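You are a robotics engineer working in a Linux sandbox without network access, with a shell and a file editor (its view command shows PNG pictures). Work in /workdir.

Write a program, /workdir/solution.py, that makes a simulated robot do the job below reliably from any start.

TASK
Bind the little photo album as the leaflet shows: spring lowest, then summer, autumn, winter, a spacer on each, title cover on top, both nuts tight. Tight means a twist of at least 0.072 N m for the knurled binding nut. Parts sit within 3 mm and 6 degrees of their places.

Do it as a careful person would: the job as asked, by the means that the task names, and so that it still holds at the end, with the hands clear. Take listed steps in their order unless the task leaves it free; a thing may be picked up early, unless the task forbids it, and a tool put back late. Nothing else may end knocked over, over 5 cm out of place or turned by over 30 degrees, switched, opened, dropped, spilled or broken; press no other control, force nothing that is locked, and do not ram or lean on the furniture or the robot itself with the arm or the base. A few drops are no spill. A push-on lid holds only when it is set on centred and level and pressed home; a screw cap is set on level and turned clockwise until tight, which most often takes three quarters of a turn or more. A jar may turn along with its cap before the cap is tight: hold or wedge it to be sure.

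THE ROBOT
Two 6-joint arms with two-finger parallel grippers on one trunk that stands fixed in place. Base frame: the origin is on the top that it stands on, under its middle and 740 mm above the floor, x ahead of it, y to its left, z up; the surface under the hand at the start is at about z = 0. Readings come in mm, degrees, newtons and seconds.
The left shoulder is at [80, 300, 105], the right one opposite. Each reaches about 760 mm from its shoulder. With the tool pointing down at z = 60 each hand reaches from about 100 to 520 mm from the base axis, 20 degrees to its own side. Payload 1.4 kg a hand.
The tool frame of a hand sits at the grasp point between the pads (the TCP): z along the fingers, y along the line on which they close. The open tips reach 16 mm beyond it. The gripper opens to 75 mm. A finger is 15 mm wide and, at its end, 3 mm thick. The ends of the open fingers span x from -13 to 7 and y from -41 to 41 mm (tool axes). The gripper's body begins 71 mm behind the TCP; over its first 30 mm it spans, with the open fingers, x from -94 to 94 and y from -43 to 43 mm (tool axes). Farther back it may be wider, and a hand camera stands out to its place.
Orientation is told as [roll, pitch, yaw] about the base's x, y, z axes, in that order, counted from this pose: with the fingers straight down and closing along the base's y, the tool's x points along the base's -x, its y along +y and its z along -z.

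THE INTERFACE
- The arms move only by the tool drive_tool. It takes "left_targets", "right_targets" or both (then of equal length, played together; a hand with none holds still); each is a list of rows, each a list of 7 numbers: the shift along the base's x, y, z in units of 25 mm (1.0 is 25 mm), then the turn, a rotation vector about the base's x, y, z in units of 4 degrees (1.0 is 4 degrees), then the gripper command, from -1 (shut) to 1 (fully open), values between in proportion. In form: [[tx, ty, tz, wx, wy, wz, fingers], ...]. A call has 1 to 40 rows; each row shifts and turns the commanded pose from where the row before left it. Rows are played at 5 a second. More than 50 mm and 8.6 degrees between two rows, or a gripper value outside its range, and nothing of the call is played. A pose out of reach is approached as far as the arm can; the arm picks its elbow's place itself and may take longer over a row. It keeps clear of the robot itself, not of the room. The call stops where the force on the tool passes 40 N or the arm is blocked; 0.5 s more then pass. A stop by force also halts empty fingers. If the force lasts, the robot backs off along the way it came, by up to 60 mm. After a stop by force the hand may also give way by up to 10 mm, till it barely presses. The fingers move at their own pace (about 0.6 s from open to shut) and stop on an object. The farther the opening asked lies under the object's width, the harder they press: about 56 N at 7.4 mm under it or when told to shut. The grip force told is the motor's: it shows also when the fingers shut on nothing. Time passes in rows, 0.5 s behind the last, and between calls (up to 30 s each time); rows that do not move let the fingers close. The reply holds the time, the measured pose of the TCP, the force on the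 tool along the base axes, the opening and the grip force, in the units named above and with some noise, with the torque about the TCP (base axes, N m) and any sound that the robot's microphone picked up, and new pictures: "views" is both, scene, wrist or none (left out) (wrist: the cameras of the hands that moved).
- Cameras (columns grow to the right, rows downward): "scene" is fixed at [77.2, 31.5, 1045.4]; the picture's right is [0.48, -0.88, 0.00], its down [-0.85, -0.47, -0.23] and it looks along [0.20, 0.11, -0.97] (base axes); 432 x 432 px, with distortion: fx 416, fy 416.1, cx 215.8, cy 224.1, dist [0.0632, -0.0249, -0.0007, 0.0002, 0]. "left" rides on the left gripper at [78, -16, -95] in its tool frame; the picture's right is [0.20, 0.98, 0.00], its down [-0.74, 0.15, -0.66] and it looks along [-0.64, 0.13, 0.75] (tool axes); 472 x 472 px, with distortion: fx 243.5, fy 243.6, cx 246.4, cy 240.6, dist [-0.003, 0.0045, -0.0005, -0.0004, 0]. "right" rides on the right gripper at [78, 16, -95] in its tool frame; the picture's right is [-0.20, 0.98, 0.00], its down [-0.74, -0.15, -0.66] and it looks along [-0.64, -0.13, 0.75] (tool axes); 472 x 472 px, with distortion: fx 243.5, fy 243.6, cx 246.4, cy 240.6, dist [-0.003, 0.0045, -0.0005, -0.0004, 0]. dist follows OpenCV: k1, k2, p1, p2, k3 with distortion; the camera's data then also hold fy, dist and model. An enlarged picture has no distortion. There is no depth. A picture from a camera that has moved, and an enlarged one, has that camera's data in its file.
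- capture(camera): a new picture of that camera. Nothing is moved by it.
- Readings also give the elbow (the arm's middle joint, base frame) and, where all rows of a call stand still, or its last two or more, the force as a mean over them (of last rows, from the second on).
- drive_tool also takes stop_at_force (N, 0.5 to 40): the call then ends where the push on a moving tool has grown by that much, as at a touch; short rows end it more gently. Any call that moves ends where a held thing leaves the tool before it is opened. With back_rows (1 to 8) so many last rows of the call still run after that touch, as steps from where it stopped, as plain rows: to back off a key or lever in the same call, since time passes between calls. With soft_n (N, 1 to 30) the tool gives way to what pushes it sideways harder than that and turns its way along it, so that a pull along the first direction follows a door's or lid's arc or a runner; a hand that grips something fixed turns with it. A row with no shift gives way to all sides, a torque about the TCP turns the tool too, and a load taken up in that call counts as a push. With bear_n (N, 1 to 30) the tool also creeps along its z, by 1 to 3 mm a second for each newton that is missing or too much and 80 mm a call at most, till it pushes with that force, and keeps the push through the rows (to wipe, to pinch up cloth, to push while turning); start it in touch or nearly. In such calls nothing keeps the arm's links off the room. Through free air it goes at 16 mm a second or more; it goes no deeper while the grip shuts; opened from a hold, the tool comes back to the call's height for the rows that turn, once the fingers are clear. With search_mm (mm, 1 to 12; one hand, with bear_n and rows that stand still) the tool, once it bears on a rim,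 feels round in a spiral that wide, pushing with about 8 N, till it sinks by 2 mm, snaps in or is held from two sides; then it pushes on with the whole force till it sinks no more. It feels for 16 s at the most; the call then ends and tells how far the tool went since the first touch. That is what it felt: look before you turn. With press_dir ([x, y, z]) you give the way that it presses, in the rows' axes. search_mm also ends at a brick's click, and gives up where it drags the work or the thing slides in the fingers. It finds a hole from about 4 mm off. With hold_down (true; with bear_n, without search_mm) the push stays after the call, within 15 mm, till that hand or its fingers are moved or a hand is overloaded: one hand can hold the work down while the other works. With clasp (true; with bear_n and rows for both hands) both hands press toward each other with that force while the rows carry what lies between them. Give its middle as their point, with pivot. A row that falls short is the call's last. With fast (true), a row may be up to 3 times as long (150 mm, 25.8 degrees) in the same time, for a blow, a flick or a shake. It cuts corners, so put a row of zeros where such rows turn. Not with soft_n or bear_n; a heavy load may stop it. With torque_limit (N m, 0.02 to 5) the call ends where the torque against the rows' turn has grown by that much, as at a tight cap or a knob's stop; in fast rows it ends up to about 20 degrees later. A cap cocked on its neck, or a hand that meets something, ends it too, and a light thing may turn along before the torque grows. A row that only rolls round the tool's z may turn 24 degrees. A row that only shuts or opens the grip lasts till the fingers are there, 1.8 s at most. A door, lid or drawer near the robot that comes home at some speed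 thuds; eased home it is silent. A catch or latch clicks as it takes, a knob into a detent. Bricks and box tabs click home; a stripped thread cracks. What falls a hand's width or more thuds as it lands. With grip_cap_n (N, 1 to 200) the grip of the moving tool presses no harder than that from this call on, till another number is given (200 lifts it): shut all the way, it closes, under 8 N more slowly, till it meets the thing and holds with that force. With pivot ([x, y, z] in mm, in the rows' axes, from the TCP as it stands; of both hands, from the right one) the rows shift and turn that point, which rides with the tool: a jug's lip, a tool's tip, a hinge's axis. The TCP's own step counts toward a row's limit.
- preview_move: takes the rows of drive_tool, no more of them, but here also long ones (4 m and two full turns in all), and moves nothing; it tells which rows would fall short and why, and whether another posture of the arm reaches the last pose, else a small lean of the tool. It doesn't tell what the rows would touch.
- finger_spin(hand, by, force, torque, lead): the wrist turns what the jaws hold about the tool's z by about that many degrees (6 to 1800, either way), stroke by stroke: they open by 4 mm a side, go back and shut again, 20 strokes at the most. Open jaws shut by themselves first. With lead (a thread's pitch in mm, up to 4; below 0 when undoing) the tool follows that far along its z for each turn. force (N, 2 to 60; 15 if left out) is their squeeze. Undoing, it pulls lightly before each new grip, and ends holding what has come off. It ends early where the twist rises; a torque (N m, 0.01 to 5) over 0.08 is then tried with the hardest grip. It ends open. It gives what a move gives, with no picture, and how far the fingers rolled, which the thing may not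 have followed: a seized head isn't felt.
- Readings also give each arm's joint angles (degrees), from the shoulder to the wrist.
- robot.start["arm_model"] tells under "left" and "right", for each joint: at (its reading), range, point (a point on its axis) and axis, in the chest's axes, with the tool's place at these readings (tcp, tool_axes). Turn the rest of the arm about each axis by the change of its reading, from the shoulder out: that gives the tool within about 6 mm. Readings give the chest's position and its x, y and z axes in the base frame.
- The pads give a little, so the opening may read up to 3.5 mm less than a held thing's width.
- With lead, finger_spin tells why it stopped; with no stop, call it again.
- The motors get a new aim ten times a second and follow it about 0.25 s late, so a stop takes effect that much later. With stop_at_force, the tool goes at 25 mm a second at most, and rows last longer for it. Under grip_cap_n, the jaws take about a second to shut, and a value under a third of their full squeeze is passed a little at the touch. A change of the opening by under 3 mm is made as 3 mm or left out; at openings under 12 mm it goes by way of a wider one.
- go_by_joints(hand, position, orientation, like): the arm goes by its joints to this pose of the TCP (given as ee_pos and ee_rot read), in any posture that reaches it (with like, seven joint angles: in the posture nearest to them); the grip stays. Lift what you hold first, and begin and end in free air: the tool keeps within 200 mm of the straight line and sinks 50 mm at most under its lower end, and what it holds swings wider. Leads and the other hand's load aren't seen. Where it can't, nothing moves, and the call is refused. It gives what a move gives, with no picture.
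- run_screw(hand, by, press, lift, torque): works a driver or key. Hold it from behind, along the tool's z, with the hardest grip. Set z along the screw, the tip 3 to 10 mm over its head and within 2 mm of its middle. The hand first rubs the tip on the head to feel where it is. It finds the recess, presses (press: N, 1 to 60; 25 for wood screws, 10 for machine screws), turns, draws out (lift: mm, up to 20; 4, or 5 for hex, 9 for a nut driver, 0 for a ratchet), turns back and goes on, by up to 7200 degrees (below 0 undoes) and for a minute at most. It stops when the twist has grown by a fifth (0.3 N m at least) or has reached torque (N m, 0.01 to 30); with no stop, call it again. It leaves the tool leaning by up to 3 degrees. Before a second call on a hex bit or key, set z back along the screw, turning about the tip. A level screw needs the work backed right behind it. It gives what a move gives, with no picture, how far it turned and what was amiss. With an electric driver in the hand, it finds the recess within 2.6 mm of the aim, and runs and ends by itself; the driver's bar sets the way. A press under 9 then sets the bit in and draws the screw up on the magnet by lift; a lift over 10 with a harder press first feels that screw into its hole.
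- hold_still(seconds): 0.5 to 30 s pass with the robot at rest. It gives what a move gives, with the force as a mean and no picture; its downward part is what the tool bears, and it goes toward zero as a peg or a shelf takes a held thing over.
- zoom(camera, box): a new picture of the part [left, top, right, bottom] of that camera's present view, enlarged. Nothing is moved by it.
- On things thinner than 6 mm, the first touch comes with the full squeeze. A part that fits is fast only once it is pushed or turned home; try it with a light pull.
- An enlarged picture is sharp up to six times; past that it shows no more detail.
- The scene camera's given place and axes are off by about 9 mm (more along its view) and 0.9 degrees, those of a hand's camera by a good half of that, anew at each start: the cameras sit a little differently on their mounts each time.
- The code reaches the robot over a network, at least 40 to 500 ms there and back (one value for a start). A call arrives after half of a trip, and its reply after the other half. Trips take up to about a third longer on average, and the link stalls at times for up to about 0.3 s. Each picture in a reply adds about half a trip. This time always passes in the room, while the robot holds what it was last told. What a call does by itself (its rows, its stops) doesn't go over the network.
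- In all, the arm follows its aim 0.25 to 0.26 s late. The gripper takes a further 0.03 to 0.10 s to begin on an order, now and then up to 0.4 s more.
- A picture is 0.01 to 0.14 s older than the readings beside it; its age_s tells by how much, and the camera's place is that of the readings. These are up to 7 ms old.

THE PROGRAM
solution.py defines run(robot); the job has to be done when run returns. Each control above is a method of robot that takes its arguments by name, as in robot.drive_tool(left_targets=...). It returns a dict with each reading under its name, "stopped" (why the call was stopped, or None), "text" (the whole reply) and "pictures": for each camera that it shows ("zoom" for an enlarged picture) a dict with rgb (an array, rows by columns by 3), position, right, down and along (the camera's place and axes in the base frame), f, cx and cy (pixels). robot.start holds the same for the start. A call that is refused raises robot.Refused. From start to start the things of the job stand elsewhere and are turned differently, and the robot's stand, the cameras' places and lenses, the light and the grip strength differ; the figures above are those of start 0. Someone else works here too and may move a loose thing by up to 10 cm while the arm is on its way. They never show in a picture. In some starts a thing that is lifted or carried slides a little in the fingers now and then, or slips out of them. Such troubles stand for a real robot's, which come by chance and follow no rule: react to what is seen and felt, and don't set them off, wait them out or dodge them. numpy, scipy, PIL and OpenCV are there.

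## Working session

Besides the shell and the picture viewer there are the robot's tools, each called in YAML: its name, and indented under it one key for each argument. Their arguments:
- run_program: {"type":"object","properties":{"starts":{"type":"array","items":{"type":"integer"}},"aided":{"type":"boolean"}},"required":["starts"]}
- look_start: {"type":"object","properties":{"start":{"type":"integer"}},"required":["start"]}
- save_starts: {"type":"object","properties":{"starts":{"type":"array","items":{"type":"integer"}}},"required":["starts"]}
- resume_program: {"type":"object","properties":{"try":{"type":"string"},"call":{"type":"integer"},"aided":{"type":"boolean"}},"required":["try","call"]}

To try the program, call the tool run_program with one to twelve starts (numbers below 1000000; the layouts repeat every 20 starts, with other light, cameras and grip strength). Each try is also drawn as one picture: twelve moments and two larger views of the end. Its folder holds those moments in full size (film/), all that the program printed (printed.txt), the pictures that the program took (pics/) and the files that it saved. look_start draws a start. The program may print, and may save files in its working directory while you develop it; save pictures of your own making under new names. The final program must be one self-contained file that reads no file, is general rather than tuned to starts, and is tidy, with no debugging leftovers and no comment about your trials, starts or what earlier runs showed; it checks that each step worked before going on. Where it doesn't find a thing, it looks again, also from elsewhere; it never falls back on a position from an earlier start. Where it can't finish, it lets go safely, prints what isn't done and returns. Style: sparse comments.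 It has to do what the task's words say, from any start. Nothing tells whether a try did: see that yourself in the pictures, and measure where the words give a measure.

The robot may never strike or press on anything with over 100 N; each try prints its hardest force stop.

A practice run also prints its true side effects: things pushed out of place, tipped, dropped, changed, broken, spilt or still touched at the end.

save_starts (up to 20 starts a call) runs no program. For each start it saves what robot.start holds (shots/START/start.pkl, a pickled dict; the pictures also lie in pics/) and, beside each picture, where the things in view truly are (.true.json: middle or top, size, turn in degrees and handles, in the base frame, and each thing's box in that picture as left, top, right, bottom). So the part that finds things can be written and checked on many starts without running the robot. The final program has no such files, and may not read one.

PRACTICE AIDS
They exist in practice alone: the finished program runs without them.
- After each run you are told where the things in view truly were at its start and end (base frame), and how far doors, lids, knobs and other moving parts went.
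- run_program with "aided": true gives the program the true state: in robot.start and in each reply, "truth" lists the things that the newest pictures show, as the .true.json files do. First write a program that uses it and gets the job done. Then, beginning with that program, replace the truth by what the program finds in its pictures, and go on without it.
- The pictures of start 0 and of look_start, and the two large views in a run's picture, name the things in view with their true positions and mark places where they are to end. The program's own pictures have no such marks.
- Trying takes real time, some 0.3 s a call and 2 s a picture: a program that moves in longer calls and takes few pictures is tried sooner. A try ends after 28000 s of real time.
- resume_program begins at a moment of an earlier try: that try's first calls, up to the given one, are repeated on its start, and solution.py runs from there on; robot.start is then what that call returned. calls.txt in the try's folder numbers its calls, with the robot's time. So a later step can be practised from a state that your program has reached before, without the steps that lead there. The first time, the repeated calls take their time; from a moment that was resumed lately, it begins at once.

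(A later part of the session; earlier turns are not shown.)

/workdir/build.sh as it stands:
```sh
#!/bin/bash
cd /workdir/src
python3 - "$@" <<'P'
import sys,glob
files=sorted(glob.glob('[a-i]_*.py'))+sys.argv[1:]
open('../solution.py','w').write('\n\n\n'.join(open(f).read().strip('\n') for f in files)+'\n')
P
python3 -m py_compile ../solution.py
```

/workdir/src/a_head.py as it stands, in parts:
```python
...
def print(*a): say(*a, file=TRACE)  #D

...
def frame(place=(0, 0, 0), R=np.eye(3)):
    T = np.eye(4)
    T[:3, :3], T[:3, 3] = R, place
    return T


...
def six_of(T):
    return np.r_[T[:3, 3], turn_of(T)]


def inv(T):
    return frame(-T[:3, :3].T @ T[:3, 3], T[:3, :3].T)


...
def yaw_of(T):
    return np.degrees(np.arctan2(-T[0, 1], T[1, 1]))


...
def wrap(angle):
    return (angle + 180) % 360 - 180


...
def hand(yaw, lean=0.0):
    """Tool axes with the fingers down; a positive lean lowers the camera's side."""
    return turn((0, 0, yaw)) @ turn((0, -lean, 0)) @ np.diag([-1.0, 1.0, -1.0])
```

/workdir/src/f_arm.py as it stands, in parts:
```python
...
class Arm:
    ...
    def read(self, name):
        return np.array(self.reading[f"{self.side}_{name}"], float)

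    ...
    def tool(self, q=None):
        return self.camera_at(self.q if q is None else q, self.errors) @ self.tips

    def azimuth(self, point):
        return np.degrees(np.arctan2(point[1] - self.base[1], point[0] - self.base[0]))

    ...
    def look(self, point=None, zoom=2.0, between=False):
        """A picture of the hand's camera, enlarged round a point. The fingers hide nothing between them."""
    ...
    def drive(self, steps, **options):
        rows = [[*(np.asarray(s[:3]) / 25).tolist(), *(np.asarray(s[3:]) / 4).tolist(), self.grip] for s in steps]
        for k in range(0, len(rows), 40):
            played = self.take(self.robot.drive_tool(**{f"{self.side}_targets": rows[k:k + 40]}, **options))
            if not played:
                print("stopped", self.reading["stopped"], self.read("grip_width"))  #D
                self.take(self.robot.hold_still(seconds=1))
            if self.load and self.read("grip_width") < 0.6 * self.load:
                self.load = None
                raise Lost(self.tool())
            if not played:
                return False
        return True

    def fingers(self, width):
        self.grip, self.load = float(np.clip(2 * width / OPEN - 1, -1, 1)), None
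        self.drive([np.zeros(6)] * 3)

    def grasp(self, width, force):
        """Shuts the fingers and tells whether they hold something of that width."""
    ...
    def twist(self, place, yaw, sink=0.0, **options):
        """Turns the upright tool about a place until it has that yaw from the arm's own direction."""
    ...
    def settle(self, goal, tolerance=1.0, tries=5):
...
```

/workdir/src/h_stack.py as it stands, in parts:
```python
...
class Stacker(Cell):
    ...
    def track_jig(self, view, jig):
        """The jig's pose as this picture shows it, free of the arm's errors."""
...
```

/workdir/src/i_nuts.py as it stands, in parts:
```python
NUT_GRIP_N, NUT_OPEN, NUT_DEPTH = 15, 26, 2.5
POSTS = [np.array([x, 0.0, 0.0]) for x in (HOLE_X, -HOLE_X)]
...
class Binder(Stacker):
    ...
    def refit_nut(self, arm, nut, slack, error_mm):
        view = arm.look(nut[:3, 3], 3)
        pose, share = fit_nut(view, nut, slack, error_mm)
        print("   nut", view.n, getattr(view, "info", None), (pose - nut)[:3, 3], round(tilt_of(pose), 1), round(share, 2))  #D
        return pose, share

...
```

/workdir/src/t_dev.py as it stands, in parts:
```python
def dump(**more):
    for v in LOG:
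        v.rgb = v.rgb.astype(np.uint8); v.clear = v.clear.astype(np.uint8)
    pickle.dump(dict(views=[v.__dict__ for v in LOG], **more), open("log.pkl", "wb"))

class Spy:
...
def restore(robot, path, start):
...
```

```bash
cd /workdir; cat src/b_view.py src/c_jig.py src/e_nuts.py
```

```text
class View:
    """One picture with its lens and its camera's pose."""

    def __init__(self, picture):
        self.rgb = picture["rgb"].astype(np.float32)
        self.f = np.array([picture["f"], picture.get("fy", picture["f"])], float)
        self.c = np.array([picture["cx"], picture["cy"]], float)
        self.dist = np.array(picture.get("dist", np.zeros(5)), float)
        axes = np.array([picture["right"], picture["down"], picture["along"]], float).T
        self.pose = frame(picture["position"], Rotation.from_matrix(axes).as_matrix())
        self.clear = np.ones(self.rgb.shape[:2], np.float32)
        self.zoom = 1.0

    def pixels(self, points):
        local = apply(inv(self.pose), points)
        x = local[..., :2] / np.maximum(local[..., 2:], 1e-3)
        r2 = np.minimum((x * x).sum(-1, keepdims=True), 3)
        k1, k2, p1, p2 = self.dist[:4]
        tangential = 2 * x[..., :1] * x[..., 1:] * [p1, p2] + (r2 + 2 * x * x) * [p2, p1]
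        return np.clip((x * (1 + k1 * r2 + k2 * r2 * r2) + tangential) * self.f + self.c, -5e3, 5e3)

    def ray(self, pixel):
        return self.pose[:3, :3] @ unit(np.r_[(np.asarray(pixel) - self.c) / self.f, 1])

    def at(self, uv, image=None):
        image = self.rgb if image is None else image
        flat = uv.reshape(-1, uv.shape[-2], 2).astype(np.float32)
        values = cv2.remap(image, flat[..., 0], flat[..., 1], cv2.INTER_LINEAR)
        return values.reshape(uv.shape[:-1] + image.shape[2:])

    def sees(self, uv):
        return self.at(uv, self.clear) > 0.99

    def hide(self, points):
        uv = self.pixels(points).astype(np.int32)
        cv2.fillConvexPoly(self.clear, cv2.convexHull(uv), 0.0)

    def from_above(self, centre, half, step):
        """The level plane through centre as a square picture; rows go along x, columns along y."""
        ticks = np.arange(-half, half + step / 2, step)
        x, y = np.meshgrid(ticks, ticks, indexing="ij")
        points = np.stack([x, y, 0 * x], -1) + centre
        uv = self.pixels(points)
        steep = unit(self.pose[:3, 3] - points)[..., 2] > 0.33
        return points, self.at(uv), self.sees(uv) & steep


def tint(rgb):
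    """Red and blue against green, as logarithms, which shade hardly changes."""
    logs = np.log(rgb + 6.0)
    return logs[..., [0, 2]] - logs[..., 1:2]


def is_blue(rgb):
    return rgb[..., 2] - rgb[..., 0] > 0.08 * (rgb[..., 2] + rgb[..., 0] + 10)


def is_wood(rgb):
    r, g, b = np.moveaxis(rgb, -1, 0)
    return (r - b > 0.06 * (r + b + 10)) & (r > 45) & (g > 0.55 * r)


def best_matches(points, patches, yaws, count):
    """Level poses where the patches (map, weight, x0, x1, y0, y1) add up best."""
    step = points[1, 0, 0] - points[0, 0, 0]
    reach = int(max(np.hypot(max(map(abs, p[2:4])), max(map(abs, p[4:6]))) for p in patches) / step) + 1
    ticks = np.arange(-reach, reach + 1) * step
    offsets = np.stack(np.meshgrid(ticks, ticks, indexing="ij"), -1)
    maps = {id(p[0]): p[0].astype(np.float32) for p in patches}
    scores = []
    for yaw in yaws:
        x, y = np.moveaxis(offsets @ turn((0, 0, yaw))[:2, :2], -1, 0)
        kernels = {key: np.zeros(x.shape, np.float32) for key in maps}
        for image, weight, x0, x1, y0, y1 in patches:
            inside = (x >= x0) & (x <= x1) & (y >= y0) & (y <= y1)
            kernels[id(image)] += inside * (weight / max(inside.sum(), 1))
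        scores.append(sum(cv2.filter2D(maps[key], -1, kernels[key], borderType=cv2.BORDER_CONSTANT)
                          for key in maps))
    scores, found = np.array(scores), []
    for _ in range(count):
        k, i, j = np.unravel_index(scores.argmax(), scores.shape)
        found.append((scores[k, i, j], level(points[i, j], yaws[k])))
        near = np.linalg.norm(points - points[i, j], axis=-1) < 14
        scores[np.abs(wrap(np.array(yaws) - yaws[k]))[:, None, None] * near < np.where(near, 35, -1)] = -9
    return found


class Outline:
    """Points on a thing's edges, each with the edge's direction, the outward one and a kind."""

    def __init__(self):
        self.points, self.along, self.out = np.zeros((3, 0, 3))
        self.kind = np.zeros(0, int)

    def add(self, kind, points, along, out):
        self.points = np.r_[self.points, points]
        self.along = np.r_[self.along, np.broadcast_to(along, points.shape)]
        self.out = np.r_[self.out, np.broadcast_to(out, points.shape)]
        self.kind = np.r_[self.kind, [kind] * len(points)]

    def line(self, kind, a, b, out, step):
        a, span = np.array(a, float), np.subtract(b, a)
        n = max(2, int(np.linalg.norm(span) / step))
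        self.add(kind, a + (np.arange(n)[:, None] + 0.5) / n * span, unit(span), out)

    def circle(self, kind, centre, radius, sign, n):
        angles = np.arange(n) * 2 * np.pi / n
        radial = np.c_[np.cos(angles), np.sin(angles), np.zeros(n)]
        self.add(kind, centre + radius * radial, np.cross([0, 0, 1], radial), sign * radial)

    def project(self, view, pose, drop=0.0):
        """Points lowered by drop, their pixels, outward normals, and pixels per mm across and along."""
        points = self.points - np.outer(drop, [0, 0, 1])
        uv, on, off = (view.pixels(apply(pose, points + 0.1 * d)) for d in (0, self.along, self.out))
        normal = unit((on - uv)[:, ::-1] * [-1, 1])
        across = 10 * (normal * (off - uv)).sum(1)
        return points, uv, normal * np.sign(across)[:, None], np.abs(across), 10 * np.linalg.norm(on - uv, axis=1)

    def slant(self, view, pose):
        """How far each line of sight runs sideways as it sinks by 1 mm."""
        sight = self.points - apply(inv(pose), view.pose[:3, 3])
        return sight / np.maximum(-sight[:, 2:], 1) * [1, 1, 0]


PAD = 14


def profiles(view, uv, normal, reach, spread):
    """Colours across each edge at half-pixel steps, averaged a little along it."""
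    t = np.arange(-int(2 * reach) - PAD, int(2 * reach) + PAD + 1) / 2
    line = uv[:, None] + t[:, None] * normal[:, None]
    side = (normal[:, ::-1] * [1, -1] * np.reshape(spread, (-1, 1)))[:, None]
    return t, sum(view.at(line + k * side) for k in range(-2, 3)) / 5, view.sees(line)


def ahead(values, pixels):
    return np.roll(values, -int(2 * pixels), 1)


def peaks(t, score, strength):
    """The best place on each profile, refined to the middle of the strength there."""
    index = score[:, PAD:-PAD].argmax(1) + PAD
    rows, window = np.arange(len(index))[:, None], np.arange(-3, 4)
    best = score[rows[:, 0], index]
    index += strength[rows, index[:, None] + window[1:-1]].argmax(1) - 2
    w = strength[rows, index[:, None] + window]
    w = np.maximum(w - 0.4 * w.max(1, keepdims=True), 0)
    return t[index] + 0.5 * (w * window).sum(1) / (w.sum(1) + 1e-9), best


def adjust(view, pose, points, marks, normal, scale, prior, slack, glow):
    """Moves the pose till its points lie on the marks. Bright edges may all look a little too wide."""
    bias = 0.0
    for _ in range(5):
        uv = view.pixels(apply(pose, points))
        error = ((marks - uv) * normal).sum(1) - bias * glow
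        moves = [((view.pixels(apply(pose @ shift(d), points)) - uv) * normal).sum(1) * 100
                 for d in np.eye(6) / 100]
        J = np.c_[np.array(moves).T, glow]
        weighted = J * ((1 + (error / scale) ** 2) ** -2 / scale ** 2)[:, None]
        stiff = 1 / np.r_[slack, 0.2] ** 2
        pull = np.r_[six_of(inv(pose) @ prior), -bias]
        step = np.linalg.solve(weighted.T @ J + np.diag(stiff), weighted.T @ error + stiff * pull)
        pose, bias = pose @ shift(step), bias + step[6]
    return pose, error


BORDER, BLOCK, GRID = range(3)


def jig_outline():
    o, top = Outline(), MAT_Z + 2.55
    for x, inward in ((-76, 1), (156, -1)):
        o.line(BORDER, (x, -175, MAT_Z), (x, 49, MAT_Z), (inward, 0, 0), 4)
    for y, inward in ((-184, 1), (58, -1)):
        o.line(BORDER, (-67, y, MAT_Z), (147, y, MAT_Z), (0, inward, 0), 4)
    for s in (1, -1):
        o.line(BLOCK, (-14, s * 83.3 - 63, top), (14, s * 83.3 - 63, top), (0, s, 0), 2)
        for y, end in itertools.product((-8, -118), (1, -1)):
            o.line(BLOCK, (s * 36.3, y, top), (s * 36.3, y + end * 8.5, top), (s, 0, 0), 2)
            o.line(BLOCK, (s * 30.5, y + end * 9.9, top), (s * 35, y + end * 9.9, top), (0, end, 0), 1.5)
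    for x in range(-70, 151, 10):
        o.line(GRID, (x, -178, MAT_Z), (x, 52, MAT_Z), (1, 0, 0), 10)
    for y in range(-178, 53, 10):
        o.line(GRID, (-70, y, MAT_Z), (150, y, MAT_Z), (0, 1, 0), 10)
    return o


JIG = jig_outline()


def fit_jig(view, guess, reaches):
    """The jig's pose from the mat's border, the wooden blocks and at last the grid, or None."""
    pose, grid = guess, JIG.kind == GRID
    mat_side = (JIG.kind == BORDER) & ((JIG.slant(view, pose) * JIG.out).sum(1) > 0)
    for reach in reaches:
        points, uv, normal, across, along = JIG.project(view, pose, 1.5 * mat_side)
        t, rgb, free = profiles(view, uv, normal, reach, np.where(grid, along, 1))
        light, blue = rgb[..., 0] + rgb[..., 1], is_blue(rgb)
        fall = ahead(light, -1) - ahead(light, 1)
        edge = fall / (ahead(light, -3) + 10) * (ahead(is_wood(rgb), -2) & ahead(blue, 3.5))
        ridge = (light - (ahead(light, 2) + ahead(light, -2)) / 2) / (light + 10)
        on_mat = ahead(blue, 2.5) & ahead(blue, -2.5) & (across > 0.65)[:, None] & (reach <= 2)
        score = np.where(grid[:, None], 6 * ridge * on_mat, edge) * (ahead(free, -3) & ahead(free, 3))
        offset, best = peaks(t, score, np.where(grid[:, None], ridge, fall))
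        ok = best > 0.15
        if ok.sum() < 30:
            return None
        marks = uv + offset[:, None] * normal
        pose, error = adjust(view, pose, points[ok], marks[ok], normal[ok], max(reach / 2.5, 0.6),
                             guess, np.array([1, 1, 1, 0.2, 0.2, 0.2]) * max(reaches) / 3, ~grid[ok])
    good = np.abs(error) < 0.6
    lines = [int((good & grid[ok] & (JIG.out[ok, k] != 0)).sum()) for k in (0, 1)]
    edges = [int((good & ~grid[ok] & (JIG.out[ok, k] != 0)).sum()) for k in (0, 1)]
    view.info = (lines, edges, round(float(good.mean()), 2), round(float(np.median(np.abs(error))), 2))  #D
    view.marks = marks[ok][good]  #D
    anchored = min(edges) >= 10 or sum(edges) >= 15 and apart(pose, guess) < 4
    return pose if min(lines) >= 25 and anchored and good.mean() > 0.7 else None


def find_jig(view):
    points, rgb, seen = view.from_above(np.r_[view.pose[:2, 3], MAT_Z], 480, 5)
    blue = (2.0 * is_blue(rgb) - 1) * seen
    patches = [(blue, 1, 42, 80, -175, 50), (blue, 1, -70, -42, -175, 50), (blue, -1.5, -24, 24, -130, 5),
               (blue, 0.4, -40, 40, 25, 52), (blue, 0.4, -40, 40, -178, -150), (blue, -0.6, -100, -82, -175, 50),
               (blue, -0.4, -70, 150, 64, 80), (blue, -0.4, -70, 150, -206, -190),
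               (blue, -0.4, 162, 180, -175, 50)]
    for score, guess in best_matches(points, patches, np.arange(-36, 37, 6), 2):
        pose = fit_jig(view, up(guess, -MAT_Z), (30, 20, 12, 8, 5, 3, 2, 1.5)) if score > 3 else None
        print("jig match", round(float(score), 2), guess[:3, 3], yaw_of(guess), getattr(view, "info", None))  #D
        if pose is not None:
            return pose
    return None


# A nut's frame lies at its middle with z along the bore; on a lying nut, x points down.
STANDING = np.array([5, 5, 4, 1, 1, 0.1])
LYING = np.array([4, 5, 5, 15, 1, 0.1])
FACE = 2


def is_brass(rgb, limit=-0.72):
    red, blue = np.moveaxis(tint(rgb), -1, 0)
    return (blue < limit) & (red > 0.02) & (red < 0.55)


def is_glare(rgb):
    return rgb[..., :2].min(-1) > 215


def stands(nut):
    return abs(nut[2, 2]) > 0.7


def nut_outline(view, pose):
    """The silhouette, the bore's mouth and the rest of the near face's rim."""
    eye, o = apply(inv(pose), view.pose[:3, 3]), Outline()
    toward, half = np.arctan2(eye[1], eye[0]), np.arccos(min(1, NUT_R / np.hypot(*eye[:2])))
    near, angles = np.copysign(NUT_H / 2, eye[2]), np.linspace(-np.pi, np.pi, 40, endpoint=False) + 0.08
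    radial = np.c_[np.cos(toward + angles), np.sin(toward + angles), 0 * angles]
    front, along = np.abs(angles) < half - 0.15, np.cross([0, 0, 1], radial)
    facing = (abs(eye[2]) - NUT_H / 2) / np.linalg.norm(eye)
    rims = [(RIM, front, -near, -1), (FACE, front, near, -1), (RIM, np.abs(angles) > half + 0.15, near, 1)]
    for kind, part, z, sign in rims if facing > 0.15 else [(RIM, front, -near, -1), (RIM, front, near, 1)]:
        out = radial[part] * (facing > 0.15) + [0, 0, sign * np.sign(near)]
        o.add(kind, FACE_R * radial[part] + [0, 0, z], along[part], out)
    for angle in (toward + half, toward - half) if facing < 0.95 else ():
        out = np.array([np.cos(angle), np.sin(angle), 0])
        o.line(RIM, NUT_R * out - [0, 0, 5], NUT_R * out + [0, 0, 5], out, 1.2)
    if facing > 0.3:
        o.circle(HOLE, (0, 0, near), BORE_R, -1, 20)
    return o


def trace_nut(view, pose, prior, slack, reach_mm):
    scale, near = view.f[0] / apart(view.pose, pose), max(1, round(view.zoom) / 2)
    for reach in np.geomspace(max(reach_mm * scale, 1.5 * near), 1.5 * near, 4):
        o = nut_outline(view, pose)
        points, uv, normal, _, along = o.project(view, pose)
        t, rgb, free = profiles(view, uv, normal, reach, 0.15 * along)
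        logs, brass = np.log(rgb + 12), is_brass(rgb, -0.55) | is_glare(rgb)
        step = ahead(logs, -near) - ahead(logs, near)
        score = np.minimum(np.linalg.norm(step, axis=2), 0.5) * (1 - 0.2 * np.abs(t) / reach)
        leaves = np.where(ahead(is_brass(rgb), near + 1.5), 0.3, 1)
        score *= np.choose(o.kind[:, None], [leaves, np.where(step[..., 0] > 0, 1, 0.6), 1])
        mirrors = (points[:, 2] != points[-1, 2]) & (o.kind == HOLE).any() & (reach < 0.9 * scale)
        score *= np.maximum(ahead(brass, -near - 0.5), 0.8 * mirrors[:, None])
        score *= ahead(free, -near - 1) & ahead(free, near + 1)
        offset, best = peaks(t, score, np.linalg.norm(ahead(rgb, -near) - ahead(rgb, near), axis=2))
        rows, at = np.arange(len(uv)), np.searchsorted(t, offset)
        glow = near * np.sign(rgb[rows, at - 4].sum(1) - rgb[rows, at + 4].sum(1))
        ok, marks, noise = best > 0.08, uv + offset[:, None] * normal, max(reach / 2.5, 0.4 * near)
        if ok.sum() < 15:
            return prior, 0.0
        pose, error = adjust(view, pose, points[ok], marks[ok], normal[ok], noise, prior, slack, glow[ok])
    good = np.zeros(len(ok))
    good[ok] = np.exp(-(error / (1.2 * noise + 0.05 * scale)) ** 4)
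    view.pmarks, view.bad = marks[good > 0.5], marks[ok & (good <= 0.5)]  #D
    shown = free[:, PAD - 4:4 - PAD].all(1)
    view.info = [(round(float(good[o.kind == k].sum())), int((shown & (o.kind == k)).sum())) for k in range(3)]  #D
    weight = np.choose(o.kind, [1, 1.5, 0.7])
    return pose, float((good * weight).sum() / max((shown * weight).sum(), 0.5 * weight.sum()))


def fit_nut(view, guess, slack, error_mm=3.0):
    """A nut's pose near the guess, and the share of its edges that fit there."""
    starts = [np.zeros(3)] + [0.8 * error_mm * sign * axis for axis in view.pose[:3, :2].T for sign in (1, -1)]
    best = guess, -1.0
    for start in starts:
        fit = trace_nut(view, frame(start) @ guess, guess, slack, min(error_mm, 2.5))
        if fit[1] > best[1]:
            best, kept = fit, dict(view.__dict__)  #D
            best = fit
        if best[1] > 0.75:
            break
    view.__dict__.update(kept)  #D
    view.calls = getattr(view, "calls", []) + [("nut", guess, slack, error_mm, None, best)]  #D
    return best


def spot_nuts(view, glaring=False):
    """Rough middles of the brass blobs that have a nut's size."""
    rgb = cv2.GaussianBlur(view.rgb, (0, 0), 0.5 * view.zoom)
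    mask = np.uint8((is_brass(rgb) | is_glare(rgb) & glaring) & (view.clear > 0))
    mask = cv2.morphologyEx(mask, cv2.MORPH_OPEN, np.ones((int(2.4 * view.zoom),) * 2, np.uint8))
    _, _, stats, middles = cv2.connectedComponentsWithStats(mask)
    found = []
    for (_, _, width, height, area), middle in zip(stats[1:], middles[1:]):
        ray = view.ray(middle)
        distance = (view.pose[2, 3] - 12) / max(-ray[2], 0.01)
        scale = view.f[0] / distance / (ray @ view.pose[:3, 2]) ** 1.5
        if -ray[2] > 0.4 and 35 < area / scale ** 2 < 520 and max(width, height) / scale < 42:
            found.append(view.pose[:3, 3] + distance * ray)
    return found


def spot_near(view, rough, within):
    """The blob nearest to a rough place, or None."""
    for glaring in (False, True):
        middles = [m for m in spot_nuts(view, glaring) if np.linalg.norm(m - rough[:3, 3]) < within]
        if middles:
            return min(middles, key=lambda m: np.linalg.norm(m - rough[:3, 3]))
    return None


def pose_nut(view, middle):
    """The best of all ways that a nut may stand or lie at a rough middle."""
    ray, fits = unit(middle - view.pose[:3, 3]), []
    for z in (8, 16):
        place = middle + ray * (z - middle[2]) / ray[2]
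        guesses = [(frame(place), STANDING)]
        guesses += [(frame(place, turn((0, 0, yaw)) @ turn((0, 90, 0))), LYING) for yaw in range(0, 180, 20)]
        fits += [(*trace_nut(view, guess, guess, slack, 3.0), slack) for guess, slack in guesses]
        fits.append((*fit_nut(view, guesses[0][0], STANDING, 4), STANDING))
    view.alt = [(round(f[1], 2), round(float(yaw_of(f[0])) % 180) if not stands(f[0]) else "S") for f in sorted(fits, key=lambda f: -f[1])]  #D
    pose, _, slack = max(fits, key=lambda fit: fit[1])
    return fit_nut(view, pose, slack, 1.5)
```

```bash
cd /workdir; cat src/d_parts.py src/t_run.py src/t_dev.py src/x_nut.py dev/lib.py dev/mk.py; ls runs
```

```text
TINTS = {"spring": (-0.24, -0.52), "summer": (0.18, -0.95), "autumn": (0.45, -0.63), "winter": (-0.22, 0.14),
         "title": (0.72, -0.1), "spacer": (0.08, -0.2)}
RIM, HOLE = range(2)


def coloured(rgb, kind):
    gaps = ((tint(rgb)[..., None, :] - np.array(list(TINTS.values()))) ** 2).sum(-1)
    return gaps.argmin(-1) == list(TINTS).index(kind)


def far_end(kind):
    return -MARGIN if kind == "spacer" else MARGIN - PAGE_LENGTH


def corners(kind, grow=0.0):
    x, ys = HALF_WIDTH + grow, (far_end(kind) - grow, MARGIN + grow)
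    return np.array(list(itertools.product((-x, x), ys, (3, -THICK[kind]))))


def part_outline(kind):
    o, end = Outline(), far_end(kind)
    for s in (1, -1):
        o.line(RIM, (s * HALF_WIDTH, MARGIN - 2, 0), (s * HALF_WIDTH, max(end + 2, -40), 0), (s, 0, 0), 1.5)
        if end < -40:
            o.line(RIM, (s * HALF_WIDTH, -40, 0), (s * HALF_WIDTH, end + 2, 0), (s, 0, 0), 4)
        o.circle(HOLE, (s * HOLE_X, 0, 0), HOLE_R, -1, 16)
    o.line(RIM, (-26, MARGIN, 0), (26, MARGIN, 0), (0, 1, 0), 2)
    if kind in ("spacer", "title"):
        o.line(RIM, (-26, end, 0), (26, end, 0), (0, -1, 0), 2 if kind == "spacer" else 4)
    return o


OUTLINES = {kind: part_outline(kind) for kind in TINTS}


def trace_part(view, kind, pose, prior, slack, reach_mm, holes):
    """Fits the silhouette. Side faces may be as bright as the top or as dark as the ground."""
    o = OUTLINES[kind]
    scale, near = view.f[0] / apart(view.pose, pose), max(1, round(view.zoom * 1.2) / 2)
    slant = THICK[kind] * o.slant(view, pose)
    walled = (slant * o.out).sum(1) < 0
    other_rim = -HOLE_R * o.out + np.where(walled[:, None], -slant, slant)
    open_ = (o.kind == RIM) | (np.linalg.norm(other_rim, axis=1) < HOLE_R - 0.3)
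    wanted = (o.kind == RIM) | holes
    for reach in np.geomspace(max(reach_mm * scale, 1.5 * near), 1.5 * near, 4):
        found = []
        for crease in (False, True):
            points, uv, normal, across, along = o.project(view, pose, THICK[kind] * walled * (not crease))
            wall = across * np.abs((slant * o.out).sum(1))
            t, rgb, free = profiles(view, uv, normal, reach, np.where(o.kind == HOLE, 0.2, 0.4) * along)
            logs, own = np.log(rgb + 12), coloured(rgb, kind)
            step = ahead(logs, -near) - ahead(logs, near)
            score = np.minimum(np.linalg.norm(step, axis=2), 0.5) * (1 - 0.15 * np.abs(t) / reach)
            score *= ahead(own, -near - 0.5) & ahead(free, -near - 1) & ahead(free, near + 1)
            alike = ahead(own, near + 0.5) & (np.ptp(step, axis=2) < 0.22)
            score *= np.where(alike, (step[..., 1] > 0) | (kind == "spacer"), not crease)
            offset, best = peaks(t, score, np.linalg.norm(ahead(rgb * rgb, -near) - ahead(rgb * rgb, near), axis=2))
            valid = (walled & (wall > reach + near) | ~walled & ~open_) if crease else open_
            noise = max(reach / 2.5, 0.4 * near) + 0.4 * walled * np.minimum(wall, 2 * reach) * (wall < 2 * reach)
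            rows, at = np.arange(len(uv)), np.searchsorted(t, offset)
            inner, outer = rgb[rows, at - 4], rgb[rows, at + 4]
            glow = near * np.sign(inner.sum(1) - outer.sum(1))
            noise *= np.where(np.maximum(inner, outer)[:, 1] > 250, 2.5, 1)
            found.append((valid & wanted & (best > 0.12), points, uv + offset[:, None] * normal, normal, noise, glow))
        ok, points, marks, normal, noise, glow = (np.concatenate(column) for column in zip(*found))
        if ok.sum() < 25:
            return prior, 0.0
        pose, error = adjust(view, pose, points[ok], marks[ok], normal[ok], noise[ok], prior, slack, glow[ok])
    good = np.zeros(len(ok))
    good[ok] = np.exp(-(error / (1.5 * noise[ok] + 0.1 * scale)) ** 4)
    view.pmarks, view.bad = marks[good > 0.5], marks[ok & (good <= 0.5)]  #D
    good = good.reshape(2, -1).max(0) * open_
    shown = free[:, PAD - 4:4 - PAD].all(1) & open_
    groups = [(o.kind == RIM) & (o.out[:, k] != 0) for k in (0, 1)] + [o.kind == HOLE] * holes
    shares = [min(1, good[group].sum() / max((shown & group).sum(), 8)) for group in groups]
    view.info = np.round(shares, 2).tolist(), round(float(np.median(np.abs(error))), 2)  #D
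    return pose, float(np.prod(shares) ** (1 / len(shares)))


def fit_part(view, kind, guess, slack, error_mm=3.0, holes=True):
    """A part's pose near the guess, and the share of its edges that fit there."""
    best = guess, -1.0
    starts = [(0, 0, 0)] + [np.array(d) * error_mm for d in ((0, 0.6, 0), (0, -0.6, 0), (0, 0, 0.6), (0, 0, -0.6),
                                                             (0, 1.2, 0), (0, -1.2, 0))]
    for k, start in enumerate(starts):
        fit = trace_part(view, kind, guess @ frame(start), guess, slack, error_mm / (2 if k else 1), holes)
        if fit[1] > best[1]:
            best, kept = fit, dict(view.__dict__)  #D
            best = fit
        if best[1] > 0.9 or best[1] < 0.25 and k >= 2:
            break
    view.__dict__.update(kept)  #D
    view.calls = getattr(view, "calls", []) + [(kind, guess, slack, error_mm, holes, best)]  #D
    return best


def spot_parts(view, kind, centre, half):
    """Rough poses of parts of this kind round the centre, best first."""
    points, rgb, seen = view.from_above(centre, half, 1.5)
    own, pale = ((2.0 * coloured(rgb, name) - 1) * seen for name in (kind, "spacer"))
    light = np.log(rgb.mean(2) + 10)
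    closed = cv2.morphologyEx(light, cv2.MORPH_CLOSE, np.ones((7, 7), np.uint8))
    dark = np.clip(2 * (closed - light), 0, 1) * seen
    patches = [(dark, 0.8, x - 1.8, x + 1.8, -1.8, 1.8) for x in (-HOLE_X, HOLE_X)]
    patches += [(dark, -1, -13, 13, -8, 8), (own, 1, -26, 26, -10, 10)]
    if kind == "spacer":
        patches += [(own, -0.25, -26, 26, y, y + 5) for y in (16, -21)]
        patches += [(own, -0.15, x, x + 5, -10, 10) for x in (32, -37)]
    elif kind == "title":
        patches += [(own, 0.4, -25, 25, -40, -14), (pale, 0.4, -14, 14, -66, -50)]
    else:
        patches += [(own, 0.2, x, x + 12, -58, -14) for x in (12, -24)] + [(pale, 0.4, -6, 6, -56, -22)]
    found = best_matches(points, patches, np.arange(-180, 180, 6) if kind != "spacer" else np.arange(-90, 90, 6), 6)
    return [(score, pose) for score, pose in found if score > 1.8]
def dump(**more):
    for v in LOG:
        v.rgb = v.rgb.astype(np.uint8); v.clear = v.clear.astype(np.uint8)
    pickle.dump(dict(views=[v.__dict__ for v in LOG], **more), open("log.pkl", "wb"))

class Spy:
    def __init__(self, robot):
        self.robot, self.start, self.n, self.Refused = robot, robot.start, 0, robot.Refused
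    def __getattr__(self, name):
        def call(**k):
            self.n += 1
            return getattr(self.robot, name)(**k)
        return call

def save(b, robot):
    d = dict(b.__dict__); d["busy"] = None if b.busy is None else b.arms.index(b.busy)
    d["arms"] = [{k: v for k, v in a.__dict__.items() if k not in ("robot", "reading")} for a in b.arms]
    pickle.dump(d, open(f"state_{robot.n}.pkl", "wb")); print("STATE", robot.n)

def run(robot):
    robot = Spy(robot)
    b = Stacker(robot)
    try:
        b.park(b.arms[1])
        for arm in b.arms:
            b.calibrate(arm)
        for layer in range(9):
            save(b, robot)
            b.stack(layer)
        save(b, robot)
    finally:
        dump(jig=b.jig)
def dump(**more):
    for v in LOG:
        v.rgb = v.rgb.astype(np.uint8); v.clear = v.clear.astype(np.uint8)
    pickle.dump(dict(views=[v.__dict__ for v in LOG], **more), open("log.pkl", "wb"))

class Spy:
    def __init__(self, robot):
        self.robot, self.start, self.n, self.Refused = robot, robot.start, 0, robot.Refused
    def __getattr__(self, name):
        def call(**k):
            self.n += 1
            return getattr(self.robot, name)(**k)
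        return call

def save(b, robot):
    d = dict(b.__dict__); d["busy"] = None if b.busy is None else b.arms.index(b.busy)
    d["arms"] = [{k: v for k, v in a.__dict__.items() if k not in ("robot", "reading")} for a in b.arms]
    pickle.dump(d, open(f"state_{robot.n}.pkl", "wb")); print("STATE", robot.n)


def restore(robot, path, start):
    class R: pass
    R.start = pickle.load(open(f"/workdir/shots/{start % 20}/start.pkl", "rb"))
    b = Binder(R); d = pickle.load(open(path, "rb"))
    for a, k in zip(b.arms, d.pop("arms")):
        a.__dict__.update(k); a.robot = robot; a.take(robot.start)
    d["busy"] = None if d["busy"] is None else b.arms[d["busy"]]
    b.__dict__.update(d); robot.n = int(path.split("_")[-1][:-4])
    return b
def run(robot):
    robot = Spy(robot)
    b = restore(robot, "/workdir/runs/019_start8/state_499.pkl", 8)
    try:
        post = POSTS[0]; arm = b.arms[0]; jig = b.seen; z = 45.0
        place = arm.tool()[:3, 3]
        for k in range(16):
            ok = arm.twist(place, -95, 1.0, torque_limit=0.2)
            r = arm.reading
            print("TURN", ok, {k: v for k, v in r.items() if not k.startswith(("left", "right", "text", "chest", "truth"))}, arm.read("ee_rot"), arm.read("grip_width"), arm.read("force"), arm.read("torque"), arm.tool()[:3, 3] - place)
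            arm.fingers(NUT_OPEN)
            arm.twist(place, 95)
            v = arm.look(); jig = b.track_jig(v, jig)
            print([t for t in str(robot.capture(camera="scene").get("truth")).split("{") if "nut" in t][-2:] if k % 3 == 0 or not ok else "")
            nut, share = b.refit_nut(arm, jig @ frame(post + [0, 0, z]), np.array([.5, .5, 4, 1, 1, .1]), 3)
            print(six_of(inv(jig) @ nut), (arm.tool() - nut)[:3, 3], 180 - tilt_of(arm.tool()), six_of(inv(b.jig) @ jig))
            z = (inv(jig) @ nut)[2, 3]
            b.seen = jig
            save(b, robot)
            if share < 0.5 or not ok: break
            place = nut[:3, 3] - [0, 0, NUT_DEPTH]
            arm.settle(frame(place, hand(arm.azimuth(place) + 95)), 1.2, 2)
            if not arm.grasp(13.5, 15): break
    finally:
        dump(jig=b.jig)
import sys,os,pickle,json,glob,numpy as np,cv2
sys.path.insert(0,'/workdir/dev')
from sh import sheet
SRC=sorted(f for f in glob.glob('/workdir/src/[a-i]_*.py'))
__name__="lib"
for f in SRC: exec(compile(open(f).read(),f,'exec'),globals())
def load(path):
    d=pickle.load(open(path,'rb')); out=[]
    for k in d['views']:
        v=View.__new__(View); v.__dict__.update(k); v.rgb=v.rgb.astype(np.float32); v.clear=v.clear.astype(np.float32); out.append(v)
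    return out,d
NAMES={'green album page':'spring','yellow album page':'summer','orange album page':'autumn','blue album page':'winter','title cover':'title','spacer strip':'spacer','knurled binding nut':'nut'}
def truth(start,jig):
    things=json.load(open(f'/workdir/shots/{start%20}/pics/000_scene.true.json'))['things']
    c=[t for t in things if t['name']=='back cover'][0]['centre']
    W=jig@inv(level((c[0],c[1]+63,0),0)); out=[]
    for t in things:
        n=NAMES.get(t['name'])
        if n is None: continue
        if n=='nut': out.append((n,W@level(t['centre'],t['yaw']),t)); continue
        T=level((*t['centre'][:2],20),t['yaw']+90)
        if n=='spacer': T=level((*t['centre'][:2],20),t['yaw']+90)
        else: T=T@frame((0,63,0))
        out.append((n,W@T,t))
    return out
COLS=[(255,0,0),(0,160,0),(0,0,255),(255,140,0),(160,0,200),(0,170,170),(0,0,0),(120,120,120)]
def plot(Y,size=400):
    Y=np.array(Y,float); Y=Y.reshape(len(Y),-1); im=np.full((size,size,3),255,np.uint8); lo,hi=Y.min(),Y.max()
    for j in range(Y.shape[1]):
        p=np.c_[np.linspace(10,size-10,len(Y)),size-15-(Y[:,j]-lo)/(hi-lo+1e-9)*(size-30)].astype(np.int32)
        cv2.polylines(im,[p],False,COLS[j%8],1,cv2.LINE_AA)
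        for a in p: cv2.circle(im,tuple(a),1,COLS[j%8],-1)
    cv2.putText(im,f'{hi:.2f}',(size-70,14),0,.45,(0,0,0)); cv2.putText(im,f'{lo:.2f}',(size-70,size-3),0,.45,(0,0,0))
    return im
print=say
from lib import *
V,d=load(sys.argv[1]); idx=eval(sys.argv[2]); size=int(sys.argv[4]); ims=[]
box=eval(sys.argv[5]) if len(sys.argv)>5 else (0,0,472,472)
for i in idx:
    v=V[i]; im=255*(v.rgb/255)**.8; im=im*(0.75+0.25*v.clear[...,None]); s=size/(box[2]-box[0])
    im=cv2.resize(im[box[1]:box[3],box[0]:box[2]],None,fx=s,fy=s,interpolation=cv2.INTER_CUBIC)
    for name,c in (('marks',(0,255,0)),('pmarks',(0,255,255)),('bad',(255,0,0))):
        for m in getattr(v,name,[]): cv2.circle(im,tuple(int(a) for a in (m+.5-box[:2])*s),1,c,-1)
    ims.append(im)
sheet(ims,idx,int(sys.argv[3]),size,'m1.png')
002_start4
003_start4
004_start5
005_start5
005_start7
006_start0
006_start2
006_start4
006_start5
007_start0
008_start0
009_start0
010_start0
011_start0
012_start0
013_start0
014_start0
014_start2
015_start14
015_start15
015_start4
015_start5
015_start8
015_start9
016_start5
016_start8
017_start8
018_start8
019_start8
020_start8
021_start8
```

```bash
cd /workdir; ls runs/021_start8 | head -40; grep -v "settle\|jig " runs/021_start8/trace.txt | cut -c1-420 | tail -42; cat runs/021_start8/printed.txt | tail -20 | cut -c1-400
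```

```text
calls.txt
film
film.png
log.pkl
pics
printed.txt
solution.py
state_505.pkl
state_513.pkl
state_520.pkl
state_528.pkl
state_536.pkl
state_544.pkl
state_552.pkl
state_559.pkl
state_567.pkl
state_575.pkl
state_583.pkl
state_591.pkl
state_600.pkl
state_608.pkl
state_616.pkl
state_625.pkl
trace.txt
TURN True {'stopped': None, 'time': 975.5, 'stops so far': 1, 'pictures': {}} [   0.1   -1.3 -106. ] 12.5 [ 2.8 -1.7  1. ] [0.03 0.02 0.06] [-1.15 -1.14 -0.21]
["'name': 'knurled binding nut', 'centre': [277.0, -144.0, 15.0], 'size': [14.0, 14.0, 12.0], 'yaw': -23.0, 'tilt': 0, 'foot_top_z': [9.0, 21.0]}, ", "'name': 'knurled binding nut', 'centre': [322.0, 248.0, 42.0], 'size': [14.0, 14.0, 12.0], 'yaw': 52.0, 'tilt': 0, 'foot_top_z': [36.0, 48.0]}, "]
   nut 19 [(45, 52), (20, 20), (16, 16)] [ 0.31  0.59 -0.4 ] 0.2 0.93
[19.3   0.6  41.58 -0.3  -0.04 -0.  ] [ 1.13 -1.17 -3.69] 0.6300879810299023 [ 0.45  1.01  0.09  0.08 -0.02  0.17]
STATE 575
   width 12.8 14.4
TURN True {'stopped': None, 'time': 997.8, 'stops so far': 1, 'pictures': {}} [  -0.3   -1.5 -105.7] 12.5 [ 0.4 -0.1  0.8] [-0.03 -0.04  0.04] [-0.67 -1.33 -0.17]

   nut 21 [(44, 52), (19, 20), (16, 16)] [ 0.28  0.68 -0.52] 0.1 0.91
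[19.26  0.69 41.05 -0.25  0.05 -0.  ] [ 0.83 -0.32 -3.36] 0.5520879588952425 [ 0.44  1.08 -0.08  0.11 -0.01  0.07]
STATE 583
   width 12.8 15.5
TURN True {'stopped': None, 'time': 1019.7, 'stops so far': 1, 'pictures': {}} [   0.    -1.3 -105.7] 12.5 [0.4 0.1 0.2] [-0.07 -0.01  0.02] [-1.13 -1.67 -0.21]

   nut 23 [(43, 48), (20, 20), (16, 16)] [0.38 0.05 0.17] 1.1 0.94
[19.38  0.06 41.22 -1.16 -0.24 -0.  ] [ 2.03 -1.13 -2.8 ] 0.3849878270177669 [0.52 1.05 0.02 0.12 0.   0.13]
STATE 591
   width 12.8 15.2
TURN True {'stopped': None, 'time': 1045.6, 'stops so far': 1, 'pictures': {}} [  -0.1   -0.7 -106. ] 12.5 [0.5 0.1 0. ] [-0.01  0.01  0.02] [-0.67  0.14 -0.43]
["'name': 'knurled binding nut', 'centre': [277.0, -144.0, 15.0], 'size': [14.0, 14.0, 12.0], 'yaw': -23.0, 'tilt': 0, 'foot_top_z': [9.0, 21.0]}, ", "'name': 'knurled binding nut', 'centre': [322.0, 247.0, 41.0], 'size': [14.0, 14.0, 12.0], 'yaw': -41.0, 'tilt': 0, 'foot_top_z': [35.0, 47.0]}, "]
   nut 25 [(36, 52), (20, 20), (16, 16)] [ 0.16  0.28 -0.36] 0.7 0.83
[19.15  0.28 40.86 -0.84 -0.01 -0.  ] [ 0.76 -2.22 -2.81] 0.4811766947167655 [ 0.63  0.88 -0.    0.1  -0.01  0.09]
STATE 600
   width 13.0 13.3
TURN True {'stopped': None, 'time': 1070.5, 'stops so far': 1, 'pictures': {}} [  -0.2   -0.6 -105.7] 12.8 [0.  0.1 0.5] [-0.03  0.04  0.04] [-0.55 -0.09 -0.53]

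   nut 27 [(36, 48), (20, 20), (16, 16)] [ 0.31  0.14 -0.19] 0.7 0.86
[19.3   0.14 40.67 -0.76 -0.01 -0.  ] [ 1.46 -1.39 -3.23] 0.4841843320999999 [ 0.58  0.88  0.02  0.1  -0.02  0.05]
STATE 608
   width 13.3 12.5
TURN True {'stopped': None, 'time': 1095.9, 'stops so far': 1, 'pictures': {}} [  -0.4   -0.7 -105.7] 13.0 [ 0.8 -0.4  1.1] [-0.05  0.    0.03] [-0.9  -0.14 -0.25]

   nut 29 [(39, 49), (20, 20), (16, 16)] [0.32 0.08 0.08] 0.7 0.89
[19.32  0.08 40.75 -0.84 -0.12  0.  ] [ 1.19 -2.11 -4.28] 0.6551897268099935 [ 0.49  1.24 -0.05  0.13 -0.01  0.1 ]
STATE 616
   width 13.3 12.7
TURN True {'stopped': None, 'time': 1121.0, 'stops so far': 1, 'pictures': {}} [  -0.2   -0.6 -105.7] 13.0 [1.4 0.2 0.3] [ 0.01  0.06 -0.01] [-0.48  0.45 -0.06]
["'name': 'knurled binding nut', 'centre': [277.0, -144.0, 15.0], 'size': [14.0, 14.0, 12.0], 'yaw': -23.0, 'tilt': 0, 'foot_top_z': [9.0, 21.0]}, ", "'name': 'knurled binding nut', 'centre': [322.0, 247.0, 41.0], 'size': [14.0, 14.0, 12.0], 'yaw': -50.0, 'tilt': 0, 'foot_top_z': [35.0, 47.0]}, "]
   nut 31 [(39, 50), (20, 20), (16, 16)] [ 0.21  0.19 -0.11] 0.6 0.88
[19.2   0.19 40.63 -0.66 -0.07  0.  ] [ 1.62 -1.71 -2.63] 0.560528998874247 [ 0.64  1.42 -0.07  0.12 -0.02  0.08]
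STATE 625
   width 13.3 12.4
```

View /workdir/start0/pics/000_scene.png

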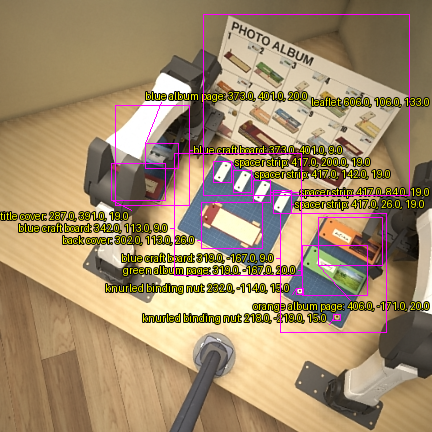

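```bash
cd /workdir; cat > src/x_nut.py <<'E'
def tr(robot):
    t = robot.capture(camera="scene").get("truth")
    t = t["things"] if isinstance(t, dict) else t
    return [(x["name"][:6], x["centre"], x["yaw"]) for x in t if ("nut" in x["name"] and x["centre"][2] > 30) or x["name"] in ("back cover", "title cover")]

def run(robot):
    robot = Spy(robot)
    b = restore(robot, "/workdir/runs/021_start8/state_583.pkl", 8)
    try:
        post = POSTS[0]; arm = b.arms[0]; jig = b.seen; z = 41.0
        print(tr(robot))
        for grip, limit in [(15, .04), (15, .06), (15, .08), (25, .08), (25, .1), (40, .1), (56, .12), (56, .15), (56, .2), (56, .3), (56, .45)]:
            v = arm.look(); jig = b.track_jig(v, jig)
            nut, share = b.refit_nut(arm, jig @ frame(post + [0, 0, z]), np.array([.5, .5, 4, 1, 1, .1]), 3)
            print("NUT", six_of(inv(jig) @ nut), six_of(inv(b.jig) @ jig))
            if share < 0.5: break
            place = nut[:3, 3] - [0, 0, NUT_DEPTH]
            arm.settle(frame(place, hand(arm.azimuth(place) + 95)), 1.2, 2)
            if not arm.grasp(13.5, grip): break
            y0 = yaw_of(arm.tool())
            ok = arm.twist(place, 0, 0.0, torque_limit=limit)
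            r = arm.reading
            print("TURN", grip, limit, ok, round(wrap(yaw_of(arm.tool()) - y0), 1), arm.read("grip_width"), arm.read("grip_force"), arm.read("force"), arm.read("torque"), [l for l in r["text"].split("\n") if "sound" in l or "heard" in l])
            arm.fingers(NUT_OPEN)
            print("TRUE", tr(robot))
            arm.twist(place, 95)
    finally:
        dump(jig=b.jig)
E
sed -i 's/print("stopped", self.reading\["stopped"\], self.read("grip_width"))  #D/print("stopped", self.reading["stopped"], self.read("grip_width"), self.read("torque"), [l for l in self.reading["text"].split("\\n") if not l.startswith(("left_", "right_", "chest"))])  #D/' src/f_arm.py
./build.sh t_dev.py x_nut.py
```

```text
(no output)
```

resume_program:
  try: "021_start8"
  call: 583
  aided: true

```text
start 8: the program ran to its end; ended at 1166 s after 102 calls; force stops 0; side effects: none; picture: runs/022_start8/film.png
truly, at the start (base frame, mm): green album page middle [337.0, -60.0, 20.0], turned -91.0 degrees; spacer strip middle [417.0, 271.0, 19.0], turned -90.0 degrees; yellow album page middle [408.0, 463.0, 20.0], turned -90.0 degrees; spacer strip middle [417.0, 213.0, 19.0], turned -90.0 degrees; orange album page middle [424.0, -61.0, 20.0], turned -91.0 degrees; spacer strip middle [417.0, 155.0, 19.0], turned -90.0 degrees; blue album page middle [321.0, 464.0, 20.0], turned -90.0 degrees; spacer strip middle [417.0, 97.0, 19.0], turned -90.0 degrees; title cover middle [234.0, 464.0, 19.0], turned -90.0 degrees; knurled binding nut middle [277.0, -144.0, 15.0], turned -23.0 degrees; knurled binding nut middle [208.0, 12.0, 6.0], turned 87.0 degrees; blue craft board middle [337.0, -60.0, 9.0], turned -91.0 degrees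; blue craft board middle [321.0, 464.0, 9.0], turned -90.0 degrees; blue craft board middle [342.0, 184.0, 9.0], turned -90.0 degrees; back cover middle [302.0, 184.0, 26.0], turned -90.0 degrees
truly, at the end (base frame, mm): green album page middle [302.0, 185.0, 14.0], turned -91.0 degrees; spacer strip middle [303.0, 248.0, 15.0], turned -91.0 degrees; yellow album page middle [302.0, 185.0, 19.0], turned -91.0 degrees; spacer strip middle [303.0, 248.0, 20.0], turned -91.0 degrees; orange album page middle [302.0, 185.0, 24.0], turned -91.0 degrees; spacer strip middle [302.0, 248.0, 25.0], turned -91.0 degrees; blue album page middle [302.0, 185.0, 29.0], turned -91.0 degrees; spacer strip middle [302.0, 248.0, 30.0], turned -91.0 degrees; title cover middle [302.0, 185.0, 33.0], turned -90.0 degrees; knurled binding nut middle [277.0, -144.0, 15.0], turned -23.0 degrees; knurled binding nut middle [322.0, 247.0, 40.0], turned -101.0 degrees; back cover middle [302.0, 184.0, 26.0], turned -91.0 degrees; blue craft board middle [342.0, 184.0, 9.0], turned -90.0 degrees; blue craft board middle [321.0, 464.0, 9.0], turned -90.0 degrees; leaflet middle [607.0, 184.0, 133.0], turned -90.0 degrees; blue craft board middle [337.0, -60.0, 9.0], turned -91.0 degrees
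```

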